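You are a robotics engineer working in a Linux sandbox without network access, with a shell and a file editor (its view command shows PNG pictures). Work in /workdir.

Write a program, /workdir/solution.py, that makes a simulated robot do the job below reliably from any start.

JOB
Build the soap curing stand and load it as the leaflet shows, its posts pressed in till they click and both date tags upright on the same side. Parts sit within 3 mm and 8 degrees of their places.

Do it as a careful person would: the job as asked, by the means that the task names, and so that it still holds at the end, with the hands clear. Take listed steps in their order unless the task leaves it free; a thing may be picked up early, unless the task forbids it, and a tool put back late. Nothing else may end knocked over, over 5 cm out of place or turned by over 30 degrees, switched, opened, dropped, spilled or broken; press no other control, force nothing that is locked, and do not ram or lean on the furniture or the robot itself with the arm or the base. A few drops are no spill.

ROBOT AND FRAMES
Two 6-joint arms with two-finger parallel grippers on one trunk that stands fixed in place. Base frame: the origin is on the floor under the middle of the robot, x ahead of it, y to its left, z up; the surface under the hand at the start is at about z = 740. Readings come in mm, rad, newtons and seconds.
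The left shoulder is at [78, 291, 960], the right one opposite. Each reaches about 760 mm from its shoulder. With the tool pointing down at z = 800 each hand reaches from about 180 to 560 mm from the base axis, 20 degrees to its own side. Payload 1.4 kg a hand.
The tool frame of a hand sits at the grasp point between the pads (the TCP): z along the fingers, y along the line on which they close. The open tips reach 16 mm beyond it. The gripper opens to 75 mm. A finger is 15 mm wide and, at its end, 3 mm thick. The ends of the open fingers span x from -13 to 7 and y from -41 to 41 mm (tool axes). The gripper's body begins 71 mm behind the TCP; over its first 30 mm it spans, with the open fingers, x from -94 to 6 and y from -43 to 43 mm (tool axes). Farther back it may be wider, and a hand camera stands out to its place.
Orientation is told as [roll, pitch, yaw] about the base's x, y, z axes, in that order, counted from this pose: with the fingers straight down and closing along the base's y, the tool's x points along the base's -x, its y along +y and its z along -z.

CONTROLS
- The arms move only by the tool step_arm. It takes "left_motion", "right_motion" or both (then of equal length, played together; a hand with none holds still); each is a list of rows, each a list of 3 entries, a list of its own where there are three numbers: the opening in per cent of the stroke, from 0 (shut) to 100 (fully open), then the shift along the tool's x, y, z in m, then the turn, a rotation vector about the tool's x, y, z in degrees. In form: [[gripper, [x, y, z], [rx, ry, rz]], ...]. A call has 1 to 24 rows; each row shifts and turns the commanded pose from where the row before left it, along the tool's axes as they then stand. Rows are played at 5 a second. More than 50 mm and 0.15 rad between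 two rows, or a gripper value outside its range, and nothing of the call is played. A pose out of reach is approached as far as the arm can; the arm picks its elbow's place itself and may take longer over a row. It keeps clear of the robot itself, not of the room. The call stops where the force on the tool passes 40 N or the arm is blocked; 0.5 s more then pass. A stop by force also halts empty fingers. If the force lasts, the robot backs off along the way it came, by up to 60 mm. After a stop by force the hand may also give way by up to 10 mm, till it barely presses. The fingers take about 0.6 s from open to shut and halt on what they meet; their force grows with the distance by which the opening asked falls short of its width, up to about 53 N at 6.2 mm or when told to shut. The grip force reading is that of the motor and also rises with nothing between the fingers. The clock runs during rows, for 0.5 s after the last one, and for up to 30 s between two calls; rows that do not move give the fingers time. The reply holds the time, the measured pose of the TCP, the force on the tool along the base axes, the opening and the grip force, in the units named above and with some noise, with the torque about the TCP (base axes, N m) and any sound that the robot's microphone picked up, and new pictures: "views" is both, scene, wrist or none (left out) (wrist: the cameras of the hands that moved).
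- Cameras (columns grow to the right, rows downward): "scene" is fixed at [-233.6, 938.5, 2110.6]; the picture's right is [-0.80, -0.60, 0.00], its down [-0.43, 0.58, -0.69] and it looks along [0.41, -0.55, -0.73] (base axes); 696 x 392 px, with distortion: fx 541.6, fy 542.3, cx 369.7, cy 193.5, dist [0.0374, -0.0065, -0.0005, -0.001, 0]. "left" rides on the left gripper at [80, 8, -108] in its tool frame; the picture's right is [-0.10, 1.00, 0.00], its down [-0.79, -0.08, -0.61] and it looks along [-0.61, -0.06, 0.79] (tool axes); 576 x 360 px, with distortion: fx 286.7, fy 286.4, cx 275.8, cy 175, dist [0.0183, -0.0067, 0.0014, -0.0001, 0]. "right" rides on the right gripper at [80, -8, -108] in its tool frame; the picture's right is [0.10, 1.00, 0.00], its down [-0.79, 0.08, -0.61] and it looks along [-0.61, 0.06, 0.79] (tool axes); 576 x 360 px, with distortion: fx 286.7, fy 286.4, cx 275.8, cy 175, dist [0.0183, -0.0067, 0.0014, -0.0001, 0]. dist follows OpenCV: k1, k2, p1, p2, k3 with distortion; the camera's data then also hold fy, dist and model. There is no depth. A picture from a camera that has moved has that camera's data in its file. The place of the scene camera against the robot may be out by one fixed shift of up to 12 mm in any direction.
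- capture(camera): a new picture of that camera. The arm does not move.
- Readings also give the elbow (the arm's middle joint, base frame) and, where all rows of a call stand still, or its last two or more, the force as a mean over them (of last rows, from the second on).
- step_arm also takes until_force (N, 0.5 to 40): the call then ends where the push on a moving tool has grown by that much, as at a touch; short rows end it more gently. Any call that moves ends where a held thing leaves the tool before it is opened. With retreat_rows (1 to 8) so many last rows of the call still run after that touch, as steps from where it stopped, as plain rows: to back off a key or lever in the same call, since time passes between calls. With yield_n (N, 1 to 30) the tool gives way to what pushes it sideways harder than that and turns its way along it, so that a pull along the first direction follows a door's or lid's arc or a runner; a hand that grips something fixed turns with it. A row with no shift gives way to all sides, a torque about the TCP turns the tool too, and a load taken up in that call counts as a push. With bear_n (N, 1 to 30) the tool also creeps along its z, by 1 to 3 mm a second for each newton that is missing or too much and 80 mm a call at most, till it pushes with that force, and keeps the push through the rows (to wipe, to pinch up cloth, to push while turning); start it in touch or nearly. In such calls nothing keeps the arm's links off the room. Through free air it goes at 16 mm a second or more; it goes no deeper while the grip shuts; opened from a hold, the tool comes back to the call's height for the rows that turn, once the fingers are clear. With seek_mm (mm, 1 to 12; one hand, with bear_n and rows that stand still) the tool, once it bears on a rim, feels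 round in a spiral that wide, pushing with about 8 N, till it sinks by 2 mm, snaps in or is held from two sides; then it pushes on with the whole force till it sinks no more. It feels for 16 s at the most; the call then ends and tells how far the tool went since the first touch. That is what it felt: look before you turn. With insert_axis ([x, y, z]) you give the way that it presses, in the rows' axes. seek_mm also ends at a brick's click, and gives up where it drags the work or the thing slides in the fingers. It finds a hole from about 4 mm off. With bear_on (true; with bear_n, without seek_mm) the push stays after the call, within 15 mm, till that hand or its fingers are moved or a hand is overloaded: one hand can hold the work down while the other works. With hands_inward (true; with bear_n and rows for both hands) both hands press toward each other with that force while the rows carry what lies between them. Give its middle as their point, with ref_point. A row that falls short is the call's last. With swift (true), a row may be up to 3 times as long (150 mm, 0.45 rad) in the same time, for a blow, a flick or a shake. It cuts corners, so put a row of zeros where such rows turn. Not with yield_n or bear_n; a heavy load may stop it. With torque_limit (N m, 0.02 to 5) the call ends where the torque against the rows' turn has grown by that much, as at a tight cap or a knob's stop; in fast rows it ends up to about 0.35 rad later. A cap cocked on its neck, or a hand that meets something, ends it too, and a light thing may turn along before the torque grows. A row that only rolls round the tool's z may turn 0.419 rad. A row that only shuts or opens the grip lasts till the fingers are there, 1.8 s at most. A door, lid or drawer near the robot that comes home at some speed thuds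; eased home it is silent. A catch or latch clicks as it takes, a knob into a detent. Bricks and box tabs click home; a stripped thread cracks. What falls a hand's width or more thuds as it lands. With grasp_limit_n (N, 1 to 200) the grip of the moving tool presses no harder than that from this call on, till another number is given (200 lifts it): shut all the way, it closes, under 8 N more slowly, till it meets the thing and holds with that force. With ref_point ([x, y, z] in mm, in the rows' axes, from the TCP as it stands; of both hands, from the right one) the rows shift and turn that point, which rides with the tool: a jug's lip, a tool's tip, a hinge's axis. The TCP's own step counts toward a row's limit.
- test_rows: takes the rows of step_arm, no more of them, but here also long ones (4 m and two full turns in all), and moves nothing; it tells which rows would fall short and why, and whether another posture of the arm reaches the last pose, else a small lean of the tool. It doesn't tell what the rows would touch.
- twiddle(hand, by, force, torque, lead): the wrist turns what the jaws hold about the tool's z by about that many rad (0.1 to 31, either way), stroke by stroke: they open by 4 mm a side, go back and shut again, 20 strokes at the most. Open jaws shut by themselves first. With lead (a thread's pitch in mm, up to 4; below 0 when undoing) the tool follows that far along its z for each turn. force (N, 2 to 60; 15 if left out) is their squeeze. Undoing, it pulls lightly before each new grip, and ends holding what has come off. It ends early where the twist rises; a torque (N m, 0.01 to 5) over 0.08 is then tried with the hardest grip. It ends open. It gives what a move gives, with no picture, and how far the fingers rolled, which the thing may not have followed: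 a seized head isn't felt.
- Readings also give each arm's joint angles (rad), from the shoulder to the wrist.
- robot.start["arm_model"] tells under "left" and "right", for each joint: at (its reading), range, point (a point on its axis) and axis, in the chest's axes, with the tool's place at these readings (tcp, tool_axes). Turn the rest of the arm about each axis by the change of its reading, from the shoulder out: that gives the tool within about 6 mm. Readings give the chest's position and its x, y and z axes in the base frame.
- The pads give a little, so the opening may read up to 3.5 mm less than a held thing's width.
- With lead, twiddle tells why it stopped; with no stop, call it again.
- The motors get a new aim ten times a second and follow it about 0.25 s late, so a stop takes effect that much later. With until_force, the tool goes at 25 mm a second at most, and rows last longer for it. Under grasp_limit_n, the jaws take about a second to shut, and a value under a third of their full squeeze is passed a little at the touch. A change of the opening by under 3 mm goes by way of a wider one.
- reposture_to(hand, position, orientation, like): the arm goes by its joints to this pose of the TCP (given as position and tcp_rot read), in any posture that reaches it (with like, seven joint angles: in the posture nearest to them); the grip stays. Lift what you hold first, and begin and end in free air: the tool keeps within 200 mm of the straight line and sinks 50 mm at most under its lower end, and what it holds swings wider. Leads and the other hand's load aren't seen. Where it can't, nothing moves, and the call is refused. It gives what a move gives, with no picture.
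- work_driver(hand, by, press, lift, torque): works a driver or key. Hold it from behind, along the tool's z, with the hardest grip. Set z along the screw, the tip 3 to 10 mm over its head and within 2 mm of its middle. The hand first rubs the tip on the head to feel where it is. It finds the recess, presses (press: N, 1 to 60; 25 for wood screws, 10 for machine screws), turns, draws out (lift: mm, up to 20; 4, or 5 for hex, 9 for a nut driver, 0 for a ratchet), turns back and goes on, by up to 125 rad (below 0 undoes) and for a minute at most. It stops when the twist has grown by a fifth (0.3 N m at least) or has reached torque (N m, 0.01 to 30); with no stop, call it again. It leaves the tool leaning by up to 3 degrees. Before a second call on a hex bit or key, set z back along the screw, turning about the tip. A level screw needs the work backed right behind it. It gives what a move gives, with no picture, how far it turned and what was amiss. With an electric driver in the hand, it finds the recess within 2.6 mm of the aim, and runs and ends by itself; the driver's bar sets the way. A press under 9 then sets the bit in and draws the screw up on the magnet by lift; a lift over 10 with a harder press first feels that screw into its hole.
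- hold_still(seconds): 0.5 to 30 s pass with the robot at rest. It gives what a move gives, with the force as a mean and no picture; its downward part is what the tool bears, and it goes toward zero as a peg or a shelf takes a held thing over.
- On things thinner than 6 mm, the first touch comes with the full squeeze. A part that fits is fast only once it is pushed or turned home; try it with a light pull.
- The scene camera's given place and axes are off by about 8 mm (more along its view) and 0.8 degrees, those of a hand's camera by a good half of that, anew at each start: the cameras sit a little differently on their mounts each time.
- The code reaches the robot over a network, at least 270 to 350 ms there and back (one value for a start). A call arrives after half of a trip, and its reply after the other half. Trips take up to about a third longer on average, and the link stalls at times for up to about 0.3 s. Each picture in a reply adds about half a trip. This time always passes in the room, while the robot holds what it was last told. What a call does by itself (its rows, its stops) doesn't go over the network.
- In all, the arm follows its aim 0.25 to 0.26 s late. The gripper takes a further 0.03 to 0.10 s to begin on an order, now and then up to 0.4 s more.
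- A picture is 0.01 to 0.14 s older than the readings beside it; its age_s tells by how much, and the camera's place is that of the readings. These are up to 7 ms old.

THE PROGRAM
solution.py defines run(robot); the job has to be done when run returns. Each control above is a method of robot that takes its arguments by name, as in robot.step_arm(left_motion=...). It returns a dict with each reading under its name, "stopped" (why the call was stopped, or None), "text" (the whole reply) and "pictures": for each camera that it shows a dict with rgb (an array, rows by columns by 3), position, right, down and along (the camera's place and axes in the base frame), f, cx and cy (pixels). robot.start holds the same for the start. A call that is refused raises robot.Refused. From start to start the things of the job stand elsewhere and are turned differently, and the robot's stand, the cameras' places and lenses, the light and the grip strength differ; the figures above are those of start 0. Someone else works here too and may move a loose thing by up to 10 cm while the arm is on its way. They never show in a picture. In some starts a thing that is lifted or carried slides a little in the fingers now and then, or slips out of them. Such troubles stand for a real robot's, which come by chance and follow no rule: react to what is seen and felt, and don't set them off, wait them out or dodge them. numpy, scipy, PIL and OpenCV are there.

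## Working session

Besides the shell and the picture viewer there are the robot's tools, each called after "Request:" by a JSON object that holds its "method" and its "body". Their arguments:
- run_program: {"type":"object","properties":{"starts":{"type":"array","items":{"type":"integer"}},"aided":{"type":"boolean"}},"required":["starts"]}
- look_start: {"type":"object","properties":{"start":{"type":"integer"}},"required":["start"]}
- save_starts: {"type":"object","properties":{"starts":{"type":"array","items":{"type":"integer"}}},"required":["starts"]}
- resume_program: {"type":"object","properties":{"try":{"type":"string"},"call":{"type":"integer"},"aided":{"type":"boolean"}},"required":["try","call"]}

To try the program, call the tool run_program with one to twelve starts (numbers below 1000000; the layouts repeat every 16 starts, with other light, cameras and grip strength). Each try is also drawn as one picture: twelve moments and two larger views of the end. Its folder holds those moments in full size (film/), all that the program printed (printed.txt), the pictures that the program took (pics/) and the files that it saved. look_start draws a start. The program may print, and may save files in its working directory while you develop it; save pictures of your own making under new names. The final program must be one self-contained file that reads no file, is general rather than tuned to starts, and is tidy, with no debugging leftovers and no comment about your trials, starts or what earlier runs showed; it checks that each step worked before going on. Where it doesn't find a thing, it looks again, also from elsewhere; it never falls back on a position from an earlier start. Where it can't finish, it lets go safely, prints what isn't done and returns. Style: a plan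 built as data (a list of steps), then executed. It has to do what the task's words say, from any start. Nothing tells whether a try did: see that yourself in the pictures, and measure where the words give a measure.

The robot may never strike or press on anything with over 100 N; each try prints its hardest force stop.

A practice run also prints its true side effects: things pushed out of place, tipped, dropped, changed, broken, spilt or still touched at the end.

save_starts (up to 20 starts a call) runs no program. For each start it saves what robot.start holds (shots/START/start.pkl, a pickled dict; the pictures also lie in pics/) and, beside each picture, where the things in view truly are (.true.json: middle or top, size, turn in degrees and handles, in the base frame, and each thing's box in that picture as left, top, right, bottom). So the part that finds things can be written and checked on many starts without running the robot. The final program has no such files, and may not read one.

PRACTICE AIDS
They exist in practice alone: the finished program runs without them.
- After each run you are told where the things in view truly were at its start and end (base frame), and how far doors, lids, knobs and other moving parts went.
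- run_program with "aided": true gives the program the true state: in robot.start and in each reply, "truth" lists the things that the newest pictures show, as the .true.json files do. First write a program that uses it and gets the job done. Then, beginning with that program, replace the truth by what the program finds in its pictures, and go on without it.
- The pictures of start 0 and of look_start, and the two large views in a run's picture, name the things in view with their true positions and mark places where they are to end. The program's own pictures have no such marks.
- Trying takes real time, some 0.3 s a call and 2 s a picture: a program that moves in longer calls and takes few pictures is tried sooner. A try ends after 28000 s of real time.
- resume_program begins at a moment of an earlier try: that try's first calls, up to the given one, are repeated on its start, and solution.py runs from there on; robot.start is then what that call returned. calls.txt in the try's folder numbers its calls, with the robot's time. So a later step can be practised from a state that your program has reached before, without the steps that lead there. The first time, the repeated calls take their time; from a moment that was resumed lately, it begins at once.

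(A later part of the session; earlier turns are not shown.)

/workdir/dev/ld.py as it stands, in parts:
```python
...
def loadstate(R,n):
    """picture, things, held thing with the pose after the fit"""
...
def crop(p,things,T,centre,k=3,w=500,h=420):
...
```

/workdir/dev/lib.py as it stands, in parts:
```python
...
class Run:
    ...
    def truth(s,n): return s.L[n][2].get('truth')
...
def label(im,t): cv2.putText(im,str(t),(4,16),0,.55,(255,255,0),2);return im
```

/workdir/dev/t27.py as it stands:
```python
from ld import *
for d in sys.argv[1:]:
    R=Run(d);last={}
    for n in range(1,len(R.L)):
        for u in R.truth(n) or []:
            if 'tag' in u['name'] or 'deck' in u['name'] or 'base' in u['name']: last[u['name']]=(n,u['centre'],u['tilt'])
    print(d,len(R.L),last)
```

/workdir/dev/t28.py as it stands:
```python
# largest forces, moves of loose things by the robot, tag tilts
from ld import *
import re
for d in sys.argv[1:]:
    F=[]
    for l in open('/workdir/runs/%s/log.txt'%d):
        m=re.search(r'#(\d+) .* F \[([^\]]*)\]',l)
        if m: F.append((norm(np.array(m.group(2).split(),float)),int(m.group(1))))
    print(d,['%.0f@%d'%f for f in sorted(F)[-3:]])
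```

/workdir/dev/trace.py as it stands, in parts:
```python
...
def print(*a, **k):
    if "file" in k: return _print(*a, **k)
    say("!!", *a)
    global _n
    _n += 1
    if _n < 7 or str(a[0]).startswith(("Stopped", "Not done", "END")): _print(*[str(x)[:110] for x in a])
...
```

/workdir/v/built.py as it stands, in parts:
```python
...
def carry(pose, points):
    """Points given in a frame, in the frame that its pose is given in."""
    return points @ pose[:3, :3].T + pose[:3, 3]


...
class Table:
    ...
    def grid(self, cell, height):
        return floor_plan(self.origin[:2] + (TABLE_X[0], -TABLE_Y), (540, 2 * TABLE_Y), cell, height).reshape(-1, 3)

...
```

Request:
{"method": "run_program", "body": {"starts": [104,105,106,107,108,109,110,111,112,113,116,122], "aided": true}}

```text
start 104: the program ran to its end; ended at 1076 s after 553 calls; force stops 0; side effects: none; picture: runs/031_start104/film.png
truly, at the start (base frame, mm): curing stand base middle [586.0, -122.0, 761.0], turned -90.0 degrees; upper deck middle [446.0, -122.0, 775.0], turned -90.0 degrees; fresh charcoal soap middle [603.0, -382.0, 771.0], turned 102.0 degrees; fresh clay soap middle [613.0, 188.0, 771.0], turned -47.0 degrees; fresh charcoal soap middle [484.0, -586.0, 751.0], turned -76.0 degrees; fresh clay soap middle [496.0, 415.0, 765.0], turned 110.0 degrees; fresh charcoal soap middle [611.0, 114.0, 771.0], turned 81.0 degrees; fresh clay soap middle [486.0, -481.0, 771.0], turned -90.0 degrees; fresh rose soap middle [703.0, 198.0, 765.0], turned -179.0 degrees; fresh honey soap middle [496.0, -429.0, 771.0], turned -66.0 degrees; fresh rose soap middle [485.0, 242.0, 771.0], turned 106.0 degrees; fresh honey soap middle [623.0, -532.0, 771.0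], turned 9.0 degrees; fresh rose soap middle [581.0, 264.0, 771.0], turned -118.0 degrees; fresh honey soap middle [376.0, -563.0, 770.0], turned 126.0 degrees; blue date tag middle [398.0, -472.0, 766.0], turned -90.0 degrees; orange date tag middle [398.0, -382.0, 766.0], turned -90.0 degrees
truly, at the end (base frame, mm): curing stand base middle [588.0, -122.0, 761.0], turned -90.0 degrees; upper deck middle [588.0, -121.0, 875.0], turned -90.0 degrees; fresh charcoal soap middle [587.0, -200.0, 789.0], turned 90.0 degrees; fresh clay soap middle [588.0, -158.0, 789.0], turned -90.0 degrees; fresh charcoal soap middle [588.0, -87.0, 789.0], turned 90.0 degrees; fresh clay soap middle [589.0, -44.0, 789.0], turned 91.0 degrees; fresh charcoal soap middle [589.0, -2.0, 789.0], turned 90.0 degrees; fresh clay soap middle [588.0, -244.0, 789.0], turned -90.0 degrees; fresh rose soap middle [589.0, -1.0, 879.0], turned -90.0 degrees; fresh honey soap middle [587.0, -243.0, 879.0], turned -90.0 degrees; fresh rose soap middle [588.0, -200.0, 879.0], turned 90.0 degrees; fresh honey soap middle [589.0, -43.0, 879.0], turned 90.0 degrees; fresh rose soap middle [588.0, -86.0, 879.0], turned -89.0 degrees; fresh honey soap middle [588.0, -158.0, 879.0], turned -90.0 degrees; blue date tag middle [551.0, -122.0, 784.0], turned 90.0 degrees; orange date tag middle [552.0, -121.0, 874.0], turned 90.0 degrees
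Trying again: the rose soap is not seen in its place
Trying again: the rose soap does not go into its place
END calls 553 cpu 104 troubles 2 seated 19

start 105: the program ran to its end; ended at 1209 s after 577 calls; force stops 0; side effects: none; picture: runs/031_start105/film.png
truly, at the start (base frame, mm): curing stand base middle [586.0, -72.0, 761.0], turned -90.0 degrees; upper deck middle [436.0, -94.0, 775.0], turned 95.0 degrees; fresh charcoal soap middle [503.0, -311.0, 771.0], turned -87.0 degrees; fresh clay soap middle [530.0, 352.0, 771.0], turned 7.0 degrees; fresh charcoal soap middle [400.0, -538.0, 751.0], turned -80.0 degrees; fresh clay soap middle [592.0, 152.0, 771.0], turned 86.0 degrees; fresh charcoal soap middle [668.0, 338.0, 769.0], turned -58.0 degrees; fresh clay soap middle [687.0, -484.0, 751.0], turned 9.0 degrees; fresh rose soap middle [434.0, 450.0, 765.0], turned -72.0 degrees; fresh honey soap middle [527.0, -370.0, 771.0], turned -120.0 degrees; fresh rose soap middle [603.0, 241.0, 771.0], turned -17.0 degrees; fresh honey soap middle [497.0, -511.0, 770.0], turned 28.0 degrees; fresh rose soap middle [482.0, 200.0, 771.0], turned 132.0 degrees; fresh honey soap middle [662.0, -369.0, 769.0], turned 107.0 degrees; blue date tag middle [398.0, -422.0, 766.0], turned -90.0 degrees; orange date tag middle [398.0, -332.0, 766.0], turned -90.0 degrees
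truly, at the end (base frame, mm): curing stand base middle [587.0, -72.0, 761.0], turned -90.0 degrees; upper deck middle [587.0, -71.0, 875.0], turned -90.0 degrees; fresh charcoal soap middle [585.0, -150.0, 789.0], turned -90.0 degrees; fresh clay soap middle [587.0, 7.0, 789.0], turned 90.0 degrees; fresh charcoal soap middle [588.0, -36.0, 789.0], turned -90.0 degrees; fresh clay soap middle [585.0, -193.0, 789.0], turned 90.0 degrees; fresh charcoal soap middle [588.0, 49.0, 789.0], turned -90.0 degrees; fresh clay soap middle [586.0, -108.0, 789.0], turned 90.0 degrees; fresh rose soap middle [588.0, 49.0, 879.0], turned -90.0 degrees; fresh honey soap middle [588.0, -191.0, 879.0], turned -90.0 degrees; fresh rose soap middle [588.0, -35.0, 879.0], turned -90.0 degrees; fresh honey soap middle [586.0, -108.0, 879.0], turned 90.0 degrees; fresh rose soap middle [588.0, -149.0, 879.0], turned 90.0 degrees; fresh honey soap middle [586.0, 6.0, 879.0], turned 90.0 degrees; blue date tag middle [550.0, -71.0, 784.0], turned 90.0 degrees; orange date tag middle [549.0, -71.0, 874.0], turned -90.0 degrees
Trying again: the clay soap was not gripped well
Trying again: the post is not seen in its place
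Trying again: the post does not sit in its place
END calls 577 cpu 143 troubles 3 seated 19

start 106: the program ran to its end; ended at 1027 s after 449 calls; force stops 0; side effects: none; picture: runs/031_start106/film.png
truly, at the start (base frame, mm): curing stand base middle [586.0, -22.0, 761.0], turned -90.0 degrees; upper deck middle [446.0, -22.0, 775.0], turned -90.0 degrees; fresh charcoal soap middle [513.0, -320.0, 771.0], turned 2.0 degrees; fresh clay soap middle [548.0, 345.0, 771.0], turned -1.0 degrees; fresh charcoal soap middle [552.0, -418.0, 771.0], turned -85.0 degrees; fresh clay soap middle [475.0, 343.0, 771.0], turned 139.0 degrees; fresh charcoal soap middle [613.0, 373.0, 771.0], turned 94.0 degrees; fresh clay soap middle [443.0, -287.0, 771.0], turned 174.0 degrees; fresh rose soap middle [472.0, 437.0, 768.0], turned 14.0 degrees; fresh honey soap middle [734.0, -312.0, 765.0], turned 68.0 degrees; fresh rose soap middle [625.0, 214.0, 771.0], turned -46.0 degrees; fresh honey soap middle [456.0, -517.0, 765.0], turned 43.0 degrees; fresh rose soap middle [486.0, 213.0, 771.0], turned -90.0 degrees; fresh honey soap middle [661.0, -427.0, 765.0], turned -7.0 degrees; blue date tag middle [398.0, -372.0, 766.0], turned -90.0 degrees; orange date tag middle [398.0, -282.0, 766.0], turned -90.0 degrees
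truly, at the end (base frame, mm): curing stand base middle [586.0, -22.0, 761.0], turned -90.0 degrees; upper deck middle [587.0, -21.0, 875.0], turned -90.0 degrees; fresh charcoal soap middle [586.0, 15.0, 789.0], turned 90.0 degrees; fresh clay soap middle [587.0, -59.0, 789.0], turned -90.0 degrees; fresh charcoal soap middle [587.0, -102.0, 789.0], turned -90.0 degrees; fresh clay soap middle [587.0, 56.0, 789.0], turned 90.0 degrees; fresh charcoal soap middle [585.0, 99.0, 789.0], turned 90.0 degrees; fresh clay soap middle [586.0, -143.0, 789.0], turned 90.0 degrees; fresh rose soap middle [588.0, 14.0, 879.0], turned -90.0 degrees; fresh honey soap middle [587.0, 58.0, 879.0], turned 90.0 degrees; fresh rose soap middle [588.0, -99.0, 879.0], turned -89.0 degrees; fresh honey soap middle [588.0, -57.0, 879.0], turned 90.0 degrees; fresh rose soap middle [587.0, 100.0, 879.0], turned -90.0 degrees; fresh honey soap middle [587.0, -141.0, 879.0], turned 90.0 degrees; blue date tag middle [549.0, -21.0, 784.0], turned 90.0 degrees; orange date tag middle [550.0, -21.0, 874.0], turned 90.0 degrees
END calls 449 cpu 88 troubles 0 seated 19

start 107: the program ran to its end; ended at 925 s after 427 calls; force stops 0; side effects: none; picture: runs/031_start107/film.png
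truly, at the start (base frame, mm): curing stand base middle [486.0, -22.0, 761.0], turned -90.0 degrees; upper deck middle [346.0, -22.0, 775.0], turned -90.0 degrees; fresh charcoal soap middle [278.0, -474.0, 769.0], turned 146.0 degrees; fresh clay soap middle [485.0, 207.0, 771.0], turned 133.0 degrees; fresh charcoal soap middle [533.0, -264.0, 771.0], turned 112.0 degrees; fresh clay soap middle [371.0, 333.0, 771.0], turned 104.0 degrees; fresh charcoal soap middle [421.0, 424.0, 765.0], turned -92.0 degrees; fresh clay soap middle [354.0, -443.0, 771.0], turned 28.0 degrees; fresh rose soap middle [514.0, 348.0, 771.0], turned -43.0 degrees; fresh honey soap middle [617.0, -463.0, 765.0], turned 30.0 degrees; fresh rose soap middle [526.0, 427.0, 769.0], turned 127.0 degrees; fresh honey soap middle [372.0, -332.0, 771.0], turned 170.0 degrees; fresh rose soap middle [314.0, 486.0, 765.0], turned 134.0 degrees; fresh honey soap middle [457.0, -361.0, 771.0], turned -40.0 degrees; blue date tag middle [298.0, -372.0, 766.0], turned -90.0 degrees; orange date tag middle [298.0, -282.0, 766.0], turned -90.0 degrees
truly, at the end (base frame, mm): curing stand base middle [486.0, -22.0, 761.0], turned -90.0 degrees; upper deck middle [486.0, -22.0, 875.0], turned -90.0 degrees; fresh charcoal soap middle [487.0, -100.0, 789.0], turned -90.0 degrees; fresh clay soap middle [487.0, -59.0, 789.0], turned 90.0 degrees; fresh charcoal soap middle [487.0, 14.0, 789.0], turned 90.0 degrees; fresh clay soap middle [486.0, 56.0, 789.0], turned 90.0 degrees; fresh charcoal soap middle [487.0, 100.0, 789.0], turned -90.0 degrees; fresh clay soap middle [487.0, -143.0, 789.0], turned 90.0 degrees; fresh rose soap middle [486.0, 14.0, 879.0], turned -91.0 degrees; fresh honey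 soap middle [488.0, 58.0, 879.0], turned 90.0 degrees; fresh rose soap middle [487.0, -100.0, 879.0], turned 90.0 degrees; fresh honey soap middle [485.0, -57.0, 879.0], turned -90.0 degrees; fresh rose soap middle [486.0, 100.0, 879.0], turned 90.0 degrees; fresh honey soap middle [485.0, -142.0, 879.0], turned -90.0 degrees; blue date tag middle [450.0, -23.0, 784.0], turned -90.0 degrees; orange date tag middle [449.0, -22.0, 874.0], turned 90.0 degrees
Trying again: the charcoal soap is not seen in its place
END calls 427 cpu 122 troubles 1 seated 19

start 108: the program ran to its end; ended at 1020 s after 480 calls; force stops 0; side effects: none; picture: runs/031_start108/film.png
truly, at the start (base frame, mm): curing stand base middle [586.0, -172.0, 761.0], turned -90.0 degrees; upper deck middle [446.0, -172.0, 775.0], turned -90.0 degrees; fresh charcoal soap middle [477.0, -449.0, 771.0], turned 88.0 degrees; fresh clay soap middle [612.0, 54.0, 771.0], turned -82.0 degrees; fresh charcoal soap middle [595.0, -507.0, 771.0], turned -126.0 degrees; fresh clay soap middle [422.0, 333.0, 765.0], turned -26.0 degrees; fresh charcoal soap middle [498.0, 308.0, 765.0], turned 154.0 degrees; fresh clay soap middle [665.0, -439.0, 765.0], turned 174.0 degrees; fresh rose soap middle [457.0, 123.0, 771.0], turned -40.0 degrees; fresh honey soap middle [383.0, -622.0, 765.0], turned -105.0 degrees; fresh rose soap middle [544.0, 85.0, 771.0], turned -12.0 degrees; fresh honey soap middle [624.0, -639.0, 751.0], turned 100.0 degrees; fresh rose soap middle [568.0, 332.0, 765.0], turned -151.0 degrees; fresh honey soap middle [591.0, -407.0, 771.0], turned -90.0 degrees; blue date tag middle [398.0, -522.0, 766.0], turned -90.0 degrees; orange date tag middle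 [398.0, -432.0, 766.0], turned -90.0 degrees
truly, at the end (base frame, mm): curing stand base middle [586.0, -172.0, 761.0], turned -90.0 degrees; upper deck middle [587.0, -173.0, 875.0], turned -90.0 degrees; fresh charcoal soap middle [585.0, -251.0, 789.0], turned 90.0 degrees; fresh clay soap middle [587.0, -292.0, 789.0], turned -90.0 degrees; fresh charcoal soap middle [587.0, -136.0, 789.0], turned -90.0 degrees; fresh clay soap middle [585.0, -94.0, 789.0], turned -92.0 degrees; fresh charcoal soap middle [586.0, -52.0, 789.0], turned 90.0 degrees; fresh clay soap middle [586.0, -209.0, 789.0], turned 89.0 degrees; fresh rose soap middle [587.0, -251.0, 879.0], turned -90.0 degrees; fresh honey soap middle [587.0, -95.0, 879.0], turned -90.0 degrees; fresh rose soap middle [588.0, -136.0, 879.0], turned -90.0 degrees; fresh honey soap middle [586.0, -210.0, 879.0], turned -90.0 degrees; fresh rose soap middle [586.0, -52.0, 879.0], turned -91.0 degrees; fresh honey soap middle [587.0, -294.0, 879.0], turned -90.0 degrees; blue date tag middle [550.0, -172.0, 784.0], turned 90.0 degrees; orange date tag middle [549.0, -172.0, 874.0], turned 90.0 degrees
END calls 480 cpu 95 troubles 0 seated 19

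start 109: the program ran to its end; ended at 987 s after 472 calls; force stops 0; side effects: none; picture: runs/031_start109/film.png
truly, at the start (base frame, mm): curing stand base middle [486.0, -72.0, 761.0], turned -90.0 degrees; upper deck middle [346.0, -72.0, 775.0], turned -90.0 degrees; fresh charcoal soap middle [434.0, -355.0, 771.0], turned -104.0 degrees; fresh clay soap middle [453.0, 167.0, 771.0], turned -119.0 degrees; fresh charcoal soap middle [284.0, -517.0, 769.0], turned -49.0 degrees; fresh clay soap middle [603.0, 297.0, 765.0], turned -123.0 degrees; fresh charcoal soap middle [545.0, 389.0, 751.0], turned -100.0 degrees; fresh clay soap middle [407.0, -458.0, 771.0], turned 60.0 degrees; fresh rose soap middle [395.0, 430.0, 765.0], turned 173.0 degrees; fresh honey soap middle [495.0, -451.0, 771.0], turned 173.0 degrees; fresh rose soap middle [552.0, 197.0, 770.0], turned 124.0 degrees; fresh honey soap middle [565.0, -484.0, 769.0], turned -79.0 degrees; fresh rose soap middle [461.0, 366.0, 770.0], turned 20.0 degrees; fresh honey soap middle [671.0, -340.0, 765.0], turned 174.0 degrees; blue date tag middle [298.0, -422.0, 766.0], turned -90.0 degrees; orange date tag middle [298.0, -332.0, 766.0], turned -90.0 degrees
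truly, at the end (base frame, mm): curing stand base middle [486.0, -72.0, 761.0], turned -90.0 degrees; upper deck middle [486.0, -73.0, 875.0], turned -90.0 degrees; fresh charcoal soap middle [486.0, -36.0, 789.0], turned -90.0 degrees; fresh clay soap middle [486.0, 7.0, 789.0], turned -90.0 degrees; fresh charcoal soap middle [486.0, -150.0, 789.0], turned 90.0 degrees; fresh clay soap middle [487.0, -108.0, 789.0], turned -90.0 degrees; fresh charcoal soap middle [485.0, 48.0, 789.0], turned -90.0 degrees; fresh clay soap middle [487.0, -194.0, 789.0], turned 90.0 degrees; fresh rose soap middle [487.0, -152.0, 879.0], turned 90.0 degrees; fresh honey soap middle [487.0, -193.0, 879.0], turned -90.0 degrees; fresh rose soap middle [485.0, 48.0, 879.0], turned 89.0 degrees; fresh honey soap middle [487.0, 6.0, 879.0], turned -90.0 degrees; fresh rose soap middle [487.0, -37.0, 879.0], turned -90.0 degrees; fresh honey soap middle [487.0, -108.0, 879.0], turned 91.0 degrees; blue date tag middle [450.0, -71.0, 784.0], turned 90.0 degrees; orange date tag middle [449.0, -72.0, 874.0], turned -90.0 degrees
END calls 472 cpu 113 troubles 0 seated 19

start 110: the program ran to its end; ended at 951 s after 441 calls; force stops 0; side effects: none; picture: runs/031_start110/film.png
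truly, at the start (base frame, mm): curing stand base middle [486.0, -22.0, 761.0], turned -90.0 degrees; upper deck middle [346.0, -22.0, 775.0], turned -90.0 degrees; fresh charcoal soap middle [461.0, -470.0, 769.0], turned -163.0 degrees; fresh clay soap middle [555.0, 347.0, 770.0], turned 129.0 degrees; fresh charcoal soap middle [612.0, -451.0, 765.0], turned -14.0 degrees; fresh clay soap middle [386.0, 275.0, 771.0], turned -90.0 degrees; fresh charcoal soap middle [390.0, 413.0, 771.0], turned 22.0 degrees; fresh clay soap middle [405.0, -343.0, 771.0], turned -81.0 degrees; fresh rose soap middle [452.0, 430.0, 769.0], turned 162.0 degrees; fresh honey soap middle [367.0, -491.0, 751.0], turned -107.0 degrees; fresh rose soap middle [530.0, 255.0, 771.0], turned 177.0 degrees; fresh honey soap middle [665.0, -306.0, 765.0], turned 70.0 degrees; fresh rose soap middle [427.0, 343.0, 771.0], turned -85.0 degrees; fresh honey soap middle [503.0, -361.0, 771.0], turned 155.0 degrees; blue date tag middle [298.0, -372.0, 766.0], turned -90.0 degrees; orange date tag middle [298.0, -282.0, 766.0], turned -90.0 degrees
truly, at the end (base frame, mm): curing stand base middle [486.0, -22.0, 761.0], turned -90.0 degrees; upper deck middle [486.0, -22.0, 875.0], turned -90.0 degrees; fresh charcoal soap middle [486.0, 13.0, 789.0], turned -90.0 degrees; fresh charcoal soap middle [485.0, -100.0, 789.0], turned 90.0 degrees; fresh clay soap middle [486.0, 57.0, 789.0], turned -90.0 degrees; fresh charcoal soap middle [486.0, 98.0, 789.0], turned 90.0 degrees; fresh clay soap middle [485.0, -143.0, 789.0], turned -90.0 degrees; fresh rose soap middle [485.0, -101.0, 879.0], turned 90.0 degrees; fresh rose soap middle [486.0, 14.0, 879.0], turned -90.0 degrees; fresh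 honey soap middle [486.0, 58.0, 879.0], turned 90.0 degrees; fresh rose soap middle [487.0, 99.0, 879.0], turned -90.0 degrees; fresh honey soap middle [485.0, -142.0, 879.0], turned 90.0 degrees; blue date tag middle [450.0, -22.0, 784.0], turned 91.0 degrees; corner post middle [452.0, -184.0, 806.0], turned 148.0 degrees; corner post middle [452.0, 140.0, 806.0], turned 11.0 degrees; corner post middle [520.0, 140.0, 806.0], turned -90.0 degrees
Trying again: the post is not seen in its place
END calls 441 cpu 128 troubles 1 seated 19

start 111: the program ran to its end; ended at 1074 s after 500 calls; force stops 0; side effects: none; picture: runs/031_start111/film.png
truly, at the start (base frame, mm): curing stand base middle [536.0, -222.0, 761.0], turned -90.0 degrees; upper deck middle [397.0, -243.0, 775.0], turned 82.0 degrees; fresh charcoal soap middle [702.0, -618.0, 765.0], turned -173.0 degrees; fresh clay soap middle [425.0, 62.0, 771.0], turned 94.0 degrees; fresh charcoal soap middle [438.0, -507.0, 771.0], turned 44.0 degrees; fresh clay soap middle [591.0, 204.0, 771.0], turned 179.0 degrees; fresh charcoal soap middle [559.0, 41.0, 771.0], turned 3.0 degrees; fresh clay soap middle [336.0, -671.0, 765.0], turned -86.0 degrees; fresh rose soap middle [640.0, 67.0, 765.0], turned 68.0 degrees; fresh honey soap middle [517.0, -501.0, 771.0], turned -28.0 degrees; fresh rose soap middle [466.0, 242.0, 751.0], turned -78.0 degrees; fresh honey soap middle [481.0, -593.0, 771.0], turned -150.0 degrees; fresh rose soap middle [436.0, 13.0, 771.0], turned -90.0 degrees; fresh honey soap middle [398.0, -594.0, 771.0], turned -136.0 degrees; blue date tag middle [348.0, -572.0, 766.0], turned -90.0 degrees; orange date tag middle [348.0, -482.0, 766.0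], turned -90.0 degrees
truly, at the end (base frame, mm): curing stand base middle [536.0, -222.0, 761.0], turned -90.0 degrees; upper deck middle [536.0, -222.0, 875.0], turned -90.0 degrees; fresh charcoal soap middle [535.0, -302.0, 789.0], turned -90.0 degrees; fresh clay soap middle [536.0, -344.0, 789.0], turned 91.0 degrees; fresh charcoal soap middle [535.0, -187.0, 789.0], turned 90.0 degrees; fresh clay soap middle [535.0, -142.0, 789.0], turned -90.0 degrees; fresh charcoal soap middle [537.0, -101.0, 789.0], turned -90.0 degrees; fresh clay soap middle [537.0, -259.0, 789.0], turned -90.0 degrees; fresh rose soap middle [537.0, -186.0, 879.0], turned 90.0 degrees; fresh honey soap middle [536.0, -144.0, 879.0], turned -90.0 degrees; fresh rose soap middle [535.0, -102.0, 879.0], turned 90.0 degrees; fresh honey soap middle [536.0, -343.0, 879.0], turned -90.0 degrees; fresh rose soap middle [535.0, -300.0, 879.0], turned -90.0 degrees; fresh honey soap middle [535.0, -257.0, 879.0], turned -90.0 degrees; blue date tag middle [500.0, -222.0, 784.0], turned -90.0 degrees; orange date tag middle [498.0, -222.0, 874.0], turned 90.0 degrees
Trying again: the charcoal soap is not seen in its place
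END calls 500 cpu 123 troubles 1 seated 19

start 112: the program ran to its end; ended at 912 s after 432 calls; force stops 0; side effects: none; picture: runs/031_start112/film.png
truly, at the start (base frame, mm): curing stand base middle [536.0, -72.0, 761.0], turned -90.0 degrees; upper deck middle [396.0, -72.0, 775.0], turned -90.0 degrees; fresh charcoal soap middle [398.0, -339.0, 771.0], turned 89.0 degrees; fresh clay soap middle [553.0, 154.0, 771.0], turned 106.0 degrees; fresh charcoal soap middle [725.0, -335.0, 765.0], turned 139.0 degrees; fresh clay soap middle [368.0, 386.0, 768.0], turned -18.0 degrees; fresh charcoal soap middle [692.0, 231.0, 765.0], turned 63.0 degrees; fresh clay soap middle [387.0, -520.0, 765.0], turned -85.0 degrees; fresh rose soap middle [430.0, 229.0, 771.0], turned 135.0 degrees; fresh honey soap middle [517.0, -306.0, 771.0], turned 156.0 degrees; fresh rose soap middle [544.0, 402.0, 765.0], turned 72.0 degrees; fresh honey soap middle [521.0, -475.0, 771.0], turned 178.0 degrees; fresh rose soap middle [504.0, 246.0, 771.0], turned 168.0 degrees; fresh honey soap middle [418.0, -279.0, 771.0], turned -98.0 degrees; blue date tag middle [348.0, -422.0, 766.0], turned -90.0 degrees; orange date tag middle [348.0, -332.0, 766.0], turned -90.0 degrees
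truly, at the end (base frame, mm): curing stand base middle [536.0, -72.0, 761.0], turned -90.0 degrees; upper deck middle [536.0, -71.0, 875.0], turned -90.0 degrees; fresh charcoal soap middle [537.0, -151.0, 789.0], turned 90.0 degrees; fresh clay soap middle [537.0, -107.0, 789.0], turned 91.0 degrees; fresh charcoal soap middle [537.0, -35.0, 789.0], turned 90.0 degrees; fresh clay soap middle [536.0, 7.0, 789.0], turned -90.0 degrees; fresh charcoal soap middle [535.0, 50.0, 789.0], turned 90.0 degrees; fresh clay soap middle [537.0, -193.0, 789.0], turned -90.0 degrees; fresh rose soap middle [537.0, -149.0, 879.0], turned 90.0 degrees; fresh honey soap middle [537.0, 7.0, 879.0], turned 90.0 degrees; fresh rose soap middle [537.0, -34.0, 879.0], turned 90.0 degrees; fresh honey soap middle [536.0, -191.0, 879.0], turned -90.0 degrees; fresh rose soap middle [536.0, 49.0, 879.0], turned -89.0 degrees; fresh honey soap middle [535.0, -108.0, 879.0], turned -90.0 degrees; blue date tag middle [500.0, -71.0, 784.0], turned 91.0 degrees; orange date tag middle [498.0, -71.0, 874.0], turned 90.0 degrees
END calls 432 cpu 98 troubles 0 seated 19

start 113: the program ran to its end; ended at 940 s after 468 calls; force stops 0; side effects: none; picture: runs/031_start113/film.png
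truly, at the start (base frame, mm): curing stand base middle [586.0, -22.0, 761.0], turned -90.0 degrees; upper deck middle [446.0, -22.0, 775.0], turned -90.0 degrees; fresh charcoal soap middle [562.0, -520.0, 765.0], turned 25.0 degrees; fresh clay soap middle [568.0, 389.0, 771.0], turned -37.0 degrees; fresh charcoal soap middle [737.0, -332.0, 765.0], turned 165.0 degrees; fresh clay soap middle [537.0, 275.0, 771.0], turned -14.0 degrees; fresh charcoal soap middle [351.0, 231.0, 765.0], turned 1.0 degrees; fresh clay soap middle [621.0, -434.0, 771.0], turned 0.0 degrees; fresh rose soap middle [614.0, 304.0, 771.0], turned -98.0 degrees; fresh honey soap middle [544.0, -393.0, 771.0], turned 152.0 degrees; fresh rose soap middle [465.0, 470.0, 765.0], turned -64.0 degrees; fresh honey soap middle [433.0, -431.0, 771.0], turned -76.0 degrees; fresh rose soap middle [455.0, 217.0, 771.0], turned -23.0 degrees; fresh honey soap middle [613.0, -253.0, 771.0], turned -161.0 degrees; blue date tag middle [398.0, -372.0, 766.0], turned -90.0 degrees; orange date tag middle [398.0, -282.0, 766.0], turned -90.0 degrees
truly, at the end (base frame, mm): curing stand base middle [586.0, -22.0, 761.0], turned -90.0 degrees; upper deck middle [587.0, -21.0, 875.0], turned -90.0 degrees; fresh charcoal soap middle [587.0, 15.0, 789.0], turned 90.0 degrees; fresh clay soap middle [586.0, 58.0, 789.0], turned -90.0 degrees; fresh charcoal soap middle [586.0, -99.0, 789.0], turned -90.0 degrees; fresh clay soap middle [587.0, -59.0, 789.0], turned -90.0 degrees; fresh charcoal soap middle [585.0, 100.0, 789.0], turned -90.0 degrees; fresh clay soap middle [587.0, -143.0, 789.0], turned 91.0 degrees; fresh rose soap middle [588.0, 15.0, 879.0], turned -90.0 degrees; fresh honey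 soap middle [589.0, -142.0, 879.0], turned 90.0 degrees; fresh rose soap middle [587.0, 99.0, 879.0], turned -90.0 degrees; fresh honey soap middle [587.0, -56.0, 879.0], turned -90.0 degrees; fresh rose soap middle [588.0, -100.0, 879.0], turned -90.0 degrees; fresh honey soap middle [588.0, 58.0, 879.0], turned 90.0 degrees; blue date tag middle [549.0, -22.0, 784.0], turned 90.0 degrees; orange date tag middle [550.0, -21.0, 874.0], turned -90.0 degrees
Trying again: the charcoal soap was not gripped well
Trying again: the charcoal soap is not seen in its place
END calls 468 cpu 98 troubles 2 seated 19

start 116: the program ran to its end; ended at 991 s after 483 calls; force stops 0; side effects: none; picture: runs/031_start116/film.png
truly, at the start (base frame, mm): curing stand base middle [586.0, -122.0, 761.0], turned -90.0 degrees; upper deck middle [446.0, -122.0, 775.0], turned -90.0 degrees; fresh charcoal soap middle [408.0, -569.0, 765.0], turned -90.0 degrees; fresh clay soap middle [534.0, 156.0, 771.0], turned -60.0 degrees; fresh charcoal soap middle [486.0, -357.0, 771.0], turned -90.0 degrees; fresh clay soap middle [465.0, 393.0, 765.0], turned 15.0 degrees; fresh charcoal soap middle [718.0, 162.0, 765.0], turned 14.0 degrees; fresh clay soap middle [469.0, -411.0, 771.0], turned -123.0 degrees; fresh rose soap middle [588.0, 332.0, 769.0], turned 3.0 degrees; fresh honey soap middle [555.0, -510.0, 771.0], turned 176.0 degrees; fresh rose soap middle [616.0, 135.0, 771.0], turned 29.0 degrees; fresh honey soap middle [635.0, -477.0, 771.0], turned -42.0 degrees; fresh rose soap middle [540.0, 348.0, 765.0], turned -31.0 degrees; fresh honey soap middle [634.0, -404.0, 771.0], turned -97.0 degrees; blue date tag middle [398.0, -472.0, 766.0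], turned -90.0 degrees; orange date tag middle [398.0, -382.0, 766.0], turned -90.0 degrees
truly, at the end (base frame, mm): curing stand base middle [587.0, -122.0, 761.0], turned -90.0 degrees; upper deck middle [588.0, -122.0, 875.0], turned -90.0 degrees; fresh charcoal soap middle [587.0, -87.0, 789.0], turned -90.0 degrees; fresh clay soap middle [588.0, -157.0, 789.0], turned -90.0 degrees; fresh charcoal soap middle [586.0, -201.0, 789.0], turned -90.0 degrees; fresh clay soap middle [587.0, -44.0, 789.0], turned -91.0 degrees; fresh charcoal soap middle [586.0, -2.0, 789.0], turned 89.0 degrees; fresh clay soap middle [586.0, -243.0, 789.0], turned -90.0 degrees; fresh rose soap middle [589.0, -201.0, 879.0], turned -90.0 degrees; fresh honey soap middle [587.0, -158.0, 879.0], turned -90.0 degrees; fresh rose soap middle [587.0, -1.0, 879.0], turned 90.0 degrees; fresh honey soap middle [587.0, -43.0, 879.0], turned -89.0 degrees; fresh rose soap middle [589.0, -86.0, 879.0], turned -90.0 degrees; fresh honey soap middle [588.0, -243.0, 879.0], turned -90.0 degrees; blue date tag middle [551.0, -122.0, 784.0], turned 90.0 degrees; orange date tag middle [550.0, -122.0, 874.0], turned 90.0 degrees
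END calls 483 cpu 81 troubles 0 seated 19

start 122: the program ran to its end; ended at 1005 s after 442 calls; force stops 0; side effects: none; picture: runs/031_start122/film.png
truly, at the start (base frame, mm): curing stand base middle [586.0, -22.0, 761.0], turned -90.0 degrees; upper deck middle [446.0, -22.0, 775.0], turned -90.0 degrees; fresh charcoal soap middle [513.0, -320.0, 771.0], turned 2.0 degrees; fresh clay soap middle [548.0, 345.0, 771.0], turned -1.0 degrees; fresh charcoal soap middle [552.0, -418.0, 771.0], turned -85.0 degrees; fresh clay soap middle [475.0, 343.0, 771.0], turned 139.0 degrees; fresh charcoal soap middle [613.0, 373.0, 771.0], turned 94.0 degrees; fresh clay soap middle [443.0, -287.0, 771.0], turned 174.0 degrees; fresh rose soap middle [472.0, 437.0, 768.0], turned 14.0 degrees; fresh honey soap middle [734.0, -312.0, 765.0], turned 68.0 degrees; fresh rose soap middle [625.0, 214.0, 771.0], turned -46.0 degrees; fresh honey soap middle [456.0, -517.0, 765.0], turned 43.0 degrees; fresh rose soap middle [486.0, 213.0, 771.0], turned -90.0 degrees; fresh honey soap middle [661.0, -427.0, 765.0], turned -7.0 degrees; blue date tag middle [398.0, -372.0, 766.0], turned -90.0 degrees; orange date tag middle [398.0, -282.0, 766.0], turned -90.0 degrees
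truly, at the end (base frame, mm): curing stand base middle [587.0, -22.0, 761.0], turned -90.0 degrees; upper deck middle [588.0, -23.0, 875.0], turned -90.0 degrees; fresh charcoal soap middle [587.0, 14.0, 789.0], turned 91.0 degrees; fresh clay soap middle [588.0, -59.0, 789.0], turned -90.0 degrees; fresh charcoal soap middle [586.0, -101.0, 789.0], turned -90.0 degrees; fresh clay soap middle [586.0, 55.0, 789.0], turned 90.0 degrees; fresh charcoal soap middle [586.0, 99.0, 789.0], turned 90.0 degrees; fresh clay soap middle [587.0, -142.0, 789.0], turned -90.0 degrees; fresh rose soap middle [587.0, 13.0, 879.0], turned -90.0 degrees; fresh honey soap middle [588.0, 55.0, 879.0], turned 90.0 degrees; fresh rose soap middle [588.0, -101.0, 879.0], turned -90.0 degrees; fresh honey soap middle [588.0, -59.0, 879.0], turned 90.0 degrees; fresh rose soap middle [587.0, 98.0, 879.0], turned -90.0 degrees; fresh honey soap middle [589.0, -143.0, 879.0], turned 90.0 degrees; blue date tag middle [549.0, -23.0, 784.0], turned 90.0 degrees; orange date tag middle [550.0, -23.0, 874.0], turned -90.0 degrees
END calls 442 cpu 86 troubles 0 seated 19
```

```bash
cd /workdir/dev; timeout 200 python t27.py 031_start110; cd ../runs; for d in 031_*; do echo $d snaps $(grep -c "HOME post.*snap" $d/log.txt) pecks $(grep -c PECK $d/log.txt) mislay $(grep -c MISLAY $d/log.txt) stages $(grep -c STAGE $d/log.txt); done; for s in 104 105 110 113; do echo == $s; grep -n "MISLAY\|FOUND\|!!\|STAGE" 031_start$s/log.txt | tail -n +2 | cut -c1-150; done; cd ../dev; timeout 100 python t28.py $(ls ../runs | grep ^031_)
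```

```text
031_start110 442 {'curing stand base': (441, [486.0, -22.0, 761.0], 0), 'upper deck': (441, [486.0, -22.0, 875.0], 0), 'blue date tag': (441, [450.0, -22.0, 784.0], 0), 'orange date tag': (441, [448.0, -22.0, 874.0], 6)}
031_start104 snaps 4 pecks 11 mislay 1 stages 3
031_start105 snaps 4 pecks 2 mislay 3 stages 5
031_start106 snaps 4 pecks 0 mislay 0 stages 1
031_start107 snaps 4 pecks 1 mislay 1 stages 2
031_start108 snaps 4 pecks 0 mislay 0 stages 3
031_start109 snaps 4 pecks 4 mislay 0 stages 1
031_start110 snaps 4 pecks 0 mislay 1 stages 0
031_start111 snaps 4 pecks 4 mislay 2 stages 2
031_start112 snaps 4 pecks 3 mislay 0 stages 0
031_start113 snaps 4 pecks 2 mislay 3 stages 3
031_start116 snaps 4 pecks 6 mislay 0 stages 1
031_start122 snaps 4 pecks 1 mislay 0 stages 1
== 104
154:MOVE clay soap [611.9 189.4 771.1] left w22 lean 30>30 askew 0 cost 4.9 STAGE [510.3 103.6 771. ]
204:MOVE charcoal soap [ 486.2 -588.2  751.4] right w70 lean 44>-45 askew 0 cost 10.4 STAGE [ 480.3 -361.4  771. ]
548:  MISLAY rose soap [578.9 266.  771.6]
549:!! Trying again: the rose soap is not seen in its place
557:  FOUND [] lost []
781:!! Trying again: the rose soap does not go into its place
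782:MOVE rose soap [586.6   4.8 892.3] left w21 lean 51>-37 askew 0 cost 2.0 STAGE [555.3 103.6 781. ]
877:!! END calls 553 cpu 104 troubles 2 seated 19
== 105
170:MOVE clay soap [ 684.8 -484.1  751.5] right w50 lean 44>-45 askew 20 cost 16.9 STAGE [ 464.1 -311.7  781. ]
178:  MISLAY clay soap [ 685.1 -483.8  751.1]
179:!! Trying again: the clay soap was not gripped well
187:  FOUND [('clay soap', [695.0, -503.0, 751.0], [-0.01, 1.0, -0.0], False)] lost []
188:MOVE clay soap [ 695.4 -502.8  751.3] right w70 lean 44>-45 askew 0 cost 10.4 STAGE [ 464.1 -311.7  771. ]
239:MOVE charcoal soap [ 397.7 -539.7  752.2] right w70 lean 43>-45 askew 0 cost 9.8 STAGE [ 464.1 -311.7  771. ]
364:  MISLAY post [396.4 210.  803. ]
365:!! Trying again: the post is not seen in its place
373:  FOUND [] lost []
489:  MISLAY post [550.1  90.4 805. ]
491:!! Trying again: the post does not sit in its place
499:  FOUND [] lost ['post']
508:  FOUND [] lost ['post']
516:  FOUND [('post', [555.0, 88.0, 771.0], [-1.0, 0.01, -0.03], False)] lost []
544:MOVE post [554.7  88.2 771.5] left w18 lean 13>15 askew 0 cost 13.6 STAGE [464.1 273.3 755. ]
602:MOVE deck [433.9 -93.3 745.4] right w50 lean 0>0 askew 0 cost 5.7 STAGE [433.9 -93.3 746. ]
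886:!! END calls 577 cpu 143 troubles 3 seated 19
== 110
302:  MISLAY post [295.6 311.2 802.5]
303:!! Trying again: the post is not seen in its place
313:  FOUND [] lost []
670:!! END calls 441 cpu 128 troubles 1 seated 19
== 113
197:MOVE charcoal soap [ 737.2 -334.6  761.7] right w70 lean 53>52 askew 0 cost 9.7 STAGE [ 494.1 -292.9  771. ]
213:  MISLAY charcoal soap [ 733.7 -335.   761.7]
214:!! Trying again: the charcoal soap was not gripped well
223:  FOUND [('charcoal soap', [751.0, -367.0, 762.0], [-0.0, -0.01, 1.0], False)] lost []
224:MOVE charcoal soap [ 750.5 -367.3  761.9] right w0 lean 60>60 askew 0 cost -25.5 STAGE [ 690.8 -361.5  761.9]
227:  MISLAY charcoal soap [ 750.5 -367.3  761.9]
228:!! Trying again: the charcoal soap is not seen in its place
236:  FOUND [] lost []
237:MOVE charcoal soap [ 750.6 -366.7  761.9] right w0 lean 60>60 askew 0 cost -25.5 STAGE [ 690.9 -361.   761.9]
249:  MISLAY charcoal soap [ 690.9 -361.   761.9]
257:  FOUND [('charcoal soap', [687.0, -363.0, 763.0], [-0.0, -0.0, 1.0], False)] lost []
715:!! END calls 468 cpu 98 troubles 2 seated 19
031_start104 ['12@480', '13@487', '16@467']
031_start105 ['18@289', '24@297', '25@295']
031_start106 ['9@180', '10@222', '14@261']
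031_start107 ['10@240', '10@257', '12@176']
031_start108 ['9@78', '9@466', '11@235']
031_start109 ['18@440', '19@447', '20@451']
031_start110 ['10@239', '10@91', '11@198']
031_start111 ['11@214', '11@221', '12@285']
031_start112 ['10@412', '11@228', '12@404']
031_start113 ['9@264', '9@68', '9@240']
031_start116 ['9@196', '11@246', '12@271']
031_start122 ['11@257', '12@134', '13@132']
```

```bash
cd /workdir/runs; sed -n '/MOVE rose/,$p' 031_start104/log.txt | awk '/MOVE/{c++} c>=4' | grep -v "sunk to" | sed -n '1,200p' | grep -v "^   #.* l n" | cut -c1-150 | head -48; echo ...; sed -n '460,492p' 031_start105/log.txt | cut -c1-160
```

```text
MOVE rose soap [700.4 200.4 763.2] left w22 lean 51>52 askew 40 cost 6.4 SEAT [584.9  -0.3 879. ]
   #407 t833/866/85 r n14  [ 248.  -438.4 1021.8] F [ 1.  -2.   0.9] w 29.3 0.1  
   #409 picture left
  confirm rose soap [-1.6  0.8 -1.6 -0.3 -0.4  0.1] share 0.92 n74
   #415 picture left
  load [ 1.3 -0.2 -0.   0.2 -0.1 -0.1] share 0.51 n78 rel [ 0.2  0.  27.6  0.7  0.3 -0.8]
  tray [ 0.8  3.4 -4.1  0.3  0.2  0.2]
   #419 picture left
  load [11.   0.5  5.3 -0.7  0.5  0.2] share 0.71 n54 rel [16.1 -0.7 13.6 -1.3 -1.3  0.5]
  tray [ 1.3  4.2 -5.6  0.5  0.4  0.2]
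  PECK rose soap 15.5 
   #422 picture left
  load [ 1.3 -0.  -2.7 -0.3 -1.6  0.2] share 0.70 n78 rel [13.1 -0.2 19.5 -0.8 -1.8  0.6]
  tray [ 1.4  2.3 -3.4  0.6  0.4  0.4]
   #424 picture left
  load [ 0.3 -0.2 -0.3  0.5  0.3 -0.1] share 0.69 n78 rel [ 1.3  0.7 22.5  0.2  0.2  0.1]
  tray [ 0.1  1.  -3.1  0.5  0.3  0.3]
   #430 picture left
  load [-0.1  0.1  9.7 -0.5 -0.1 -0.2] share 0.67 n49 rel [ 1.9  0.2  9.1 -0.7 -0.6 -0.1]
  tray [ 0.8  2.2 -4.4  0.5  0.3  0.1]
  PECK rose soap 11.0 
   #437 picture left
  load [-0.1  0.   0.  -0.  -0.   0. ] share 0.66 n49 rel [ 2.5  0.4  9.3 -0.3 -0.7  0.2]
  tray [ 1.2  3.8 -5.7  0.6  0.4  0.1]
  PECK rose soap 10.6 
   #442 picture left
  load [ 0.1 -0.  -0.4  0.  -0.2 -0.1] share 0.68 n49 rel [ 2.  -1.8 10.  -0.3 -1.2  0.1]
  tray [ 1.   3.  -5.7  0.5  0.4  0. ]
  PECK rose soap 10.4 
   #445 picture left
  load [-0.   0.1 -0.3  0.1 -0.   0.2] share 0.59 n78 rel [-1.   0.6 22.2  0.5 -0.2  0.3]
  tray [ 1.4  2.6 -3.1  0.5  0.4  0.2]
   #449 picture left
  load [-0.1 -0.   1.1 -0.2  0.5 -0.1] share 0.67 n50 rel [ 2.4 -0.8  9.6 -0.4 -0.1  0.1]
  tray [ 2.2  3.  -4.5  0.4  0.4  0.2]
  PECK rose soap 11.8 
   #455 picture left
  load [-0.4  0.1  4.4  0.  -0.   0.1] share 0.73 n66 rel [ 1.1 -0.1 14.7 -0.5 -1.   0.1]
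  tray [ 2.   3.4 -5.5  0.5  0.3  0.2]
  PECK rose soap 16.0 
   #461 picture left
  load [-0.1 -0.  -0.  -0.1  0.  -0.1] share 0.70 n51 rel [ 1.7 -1.2 14.1  0.2 -1.   0.3]
  tray [ 2.   3.7 -6.7  0.5  0.4  0.1]
  PECK rose soap 15.9 
   #468 picture left
  load [-0.   0.   0.1 -0.   0.   0. ] share 0.67 n51 rel [ 2.4  0.3 14.8 -0.6 -0.7  0. ]
  tray [ 2.2  4.6 -7.6  0.7  0.5  0.1]
  PECK rose soap 15.6 
...
   #302 t658/759/97 l n2  [547.7  87.1 854.2] F [ 6.2 -3.3  0. ] w 16.7 50.5  
   #303 picture left
  load [ 0.1 -0.   1.1  0.1  0.6 -0. ] share 0.43 n61 rel [-1.7  0.7 22.9  0.1  1.   0. ]
  tray [ 1.9 -1.3 -4.8  0.4 -0.4 -0. ]
   #304 t662/765/99 l n1  [547.3  84.5 849.6] F [ 6.3 -2.7 -1.2] w 16.7 51.0  
   #305 t663/766/99 l n1  [547.6  85.  850. ] F [ 1.8 -1.6 -1.1] w 16.7 50.5  
   #306 t664/767/99 l n3  [548.   84.6 845.5] F [0.2 0.4 0.4] w 16.7 51.3  
  sunk to 7 [ 0.9 -1.2 10.6 -0.3 -0.3 -0.1]
   #307 t665/768/99 l n2  [547.5  84.8 840.2] F [ 1.  -1.4  0.5] w 16.7 50.9  
  sunk to 2 [ 0.4 -1.   5.3 -0.3 -0.3 -0.1]
   #308 picture left
  load [ 0.   0.  -0.8 -0.2 -0.5  0. ] share 0.42 n50 rel [ 0.5 -0.7  4.5 -0.5 -0.8  0.1]
  tray [ 0.6 -0.5 -3.5  0.5 -0.4  0.1]
   #309 t669/773/101 l n1  [547.1  85.2 837.4] F [ 0.2 -0.1 -0.1] w 16.7 51.1  
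  sunk to -3 [ 1.7 -1.2  0.4 -0.5 -0.8 -0.1]
   #310 t670/775/101 l n2  [547.3  85.7 832.3] F [-0.5 -1.4  0.8] w 16.7 51.0  
  sunk to -9 [ 1.8 -0.7 -4.7 -0.5 -0.8 -0.1]
   #311 t671/776/101 l n2  [546.3  84.9 825.8] F [ 0.  -0.1  1.3] w 16.7 51.1  
  sunk to -15 [  0.7  -1.4 -11.1  -0.4  -0.7  -0.1]
  HOME post -11.1 
   #312 t672/777/101 l n1  [546.3  85.  825.7] F [-1.1  0.2  0.6] w 25.8 0.0  
   #313 t674/778/101 l n5  [540.   84.6 856.9] F [-2.7  2.2 -1. ] w 25.8 0.1  
   #314 picture left
  tray [ 0.4 -0.8 -2.4  0.4 -0.4  0.1]
   #315 t677/780/101 l n7  [472.5  55.8 963.7] F [ 0.7  0.2 -1.6] w 0.2 39.0  
   #316 picture left
   #317 t683/783/101 l n24  [511.  156.7 965.5] F [ 6.  -1.8  2.8] w 0.2 39.2  
   #318 t685/784/101 l n4  [520.1 164.1 965.7] F [ 2.9 -1.   1.3] w 0.2 39.0  
   #319 picture left
  MISLAY post [550.1  90.4 805. ]
  STOCK [('post', 'S'), ('post', 'L'), ('rose s', 2), ('rose s', 3), ('clay s', 'S'), ('charco', 'S'), ('charco', 'S')]
!! Trying again: the post does not sit in its place
   #320 t687/786/102 l n2  [520.2 169.5 944.3] F [ 6.3 -1.5  1.6] w 0.2 39.5  
```

```bash
cd /workdir/runs; sed -n '432,460p' 031_start105/log.txt | cut -c1-150; cd ../dev; K=2 C=4 timeout 100 python - <<'P'
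from ld import *
R=Run('031_start105');ims=[]
for n in (293,296,299,301,303,308):
    if R.L[n][0]!='capture': continue
    p,T,t=loadstate(R,n);ims.append(label(crop(p,[t] if t else [],T,carry(p.tool,45*Z),2,w=380,h=380),n))
    print(n,[(u['centre'],u['tilt']) for u in R.truth(n) if 'post' in u['name'] and u['centre'][1]>50], t and t.position)
R=Run('031_start104')
for n in (415,419,430,455,468):
    p,T,t=loadstate(R,n);ims.append(label(crop(p,[t] if t else [],T,t.position,1.6,w=380,h=380),n))
    print(n,[(u['centre'],u['tilt']) for u in R.truth(n) if 'rose' in u['name'] and abs(u['centre'][1])<20 or 'deck' in u['name']], t and t.position)
grid(ims,4)
P
```

```text
   #291 t640/731/91 l n1  [551.4  88.6 835.1] F [-4.8  2.1 12. ] w 16.6 50.5  
  sunk to 2 [ 6.9 -0.8  7.4 -0.5  0.1  0.1]
   #292 picture left
  load [-0.1 -0.  -0.  -0.  -0.1  0. ] share 0.76 n50 rel [ 7.1 -0.5  7.3 -0.6  0.   0.1]
  tray [-0.8  1.3 -4.8 -0.  -0.5  0. ]
   #293 t642/734/92 l n2  [552.1  88.5 834.2] F [-5.3  2.3 16.1] w 16.6 51.0  
  sunk to -3 [ 7.5 -0.6  5.6 -0.6  0.1  0.1]
   #294 picture left
  load [ 0. -0. -0. -0. -0. -0.] share 0.73 n50 rel [ 7.5 -0.5  5.3 -0.7 -0.   0.1]
  tray [-1.2  1.1 -5.8 -0.  -0.5  0. ]
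   #295 t644/738/92 l n2  [552.3  88.4 832.4] F [-4.1  1.5 24.9] w 16.6 50.2  
  sunk to -9 [ 8.4 -0.6  4.8 -0.7 -0.4  0.2]
   #296 picture left
  load [-0.1  0.   0.  -0.   0.3 -0. ] share 0.74 n48 rel [ 8.8 -0.3  4.6 -0.8 -0.   0.1]
  tray [-1.5  1.5 -7.3 -0.  -0.6 -0.1]
   #297 t647/743/93 l n3  [564.   87.7 829.1] F [-3.2  1.7 24. ] w 17.0 50.9  
  sunk to -15 [21.1 -1.6  2.9 -0.7 -2.7  0.5]
   #298 picture left
  load [ 0.4  0.  -5.4  0.4 -0.3  0. ] share 0.59 n44 rel [26.3 -3.1 -2.3 -0.6 -3.9  0.7]
  tray [-4.2 -1.1 -8.1  0.  -0.5 -0.2]
  PECK post -1.8 
   #299 t652/752/95 l n11  [546.3  92.6 840.3] F [-4.   2.4 -0.3] w 16.7 51.1  
  sunk to 16 [3.8 6.2 9.8 0.6 2.1 0.4]
   #300 t654/753/95 l n3  [546.8  92.7 848.8] F [-0.8  0.  -2.2] w 16.7 51.3  
  sunk to 26 [ 4.3  6.3 18.2  0.6  2.2  0.4]
   #301 picture left
  load [-0.2 -0.1 -0.8 -0.1 -0.1  0. ] share 0.43 n52 rel [ 4.   6.2 17.3  0.6  2.1  0.4]
  tray [ 3.8 -1.1 -8.   0.  -0.5 -0.2]
   #302 t658/759/97 l n2  [547.7  87.1 854.2] F [ 6.2 -3.3  0. ] w 16.7 50.5  
296 [([560.0, 90.0, 817.0], 2)] [557.06  91.24 803.51]
301 [([547.0, 96.0, 830.0], 23)] [549.75  95.5  813.88]
303 [([548.0, 90.0, 835.0], 21)] [552.12  90.03 819.74]
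308 [([548.0, 88.0, 822.0], 20)] [552.01  87.91 805.72]
415 [([587.0, -122.0, 875.0], 0), ([598.0, -4.0, 912.0], 1)] [585.05  -0.3  906.64]
419 [([587.0, -122.0, 875.0], 0), ([603.0, -2.0, 891.0], 3)] [601.4    2.13 889.29]
430 [([587.0, -122.0, 875.0], 0), ([587.0, -2.0, 879.0], 0)] [586.45   0.57 886.13]
455 [([587.0, -122.0, 875.0], 0), ([589.0, -2.0, 879.0], 1)] [588.02   2.33 890.1 ]
468 [([588.0, -122.0, 875.0], 0), ([590.0, -2.0, 879.0], 0)] [589.32   3.33 888.18]
```

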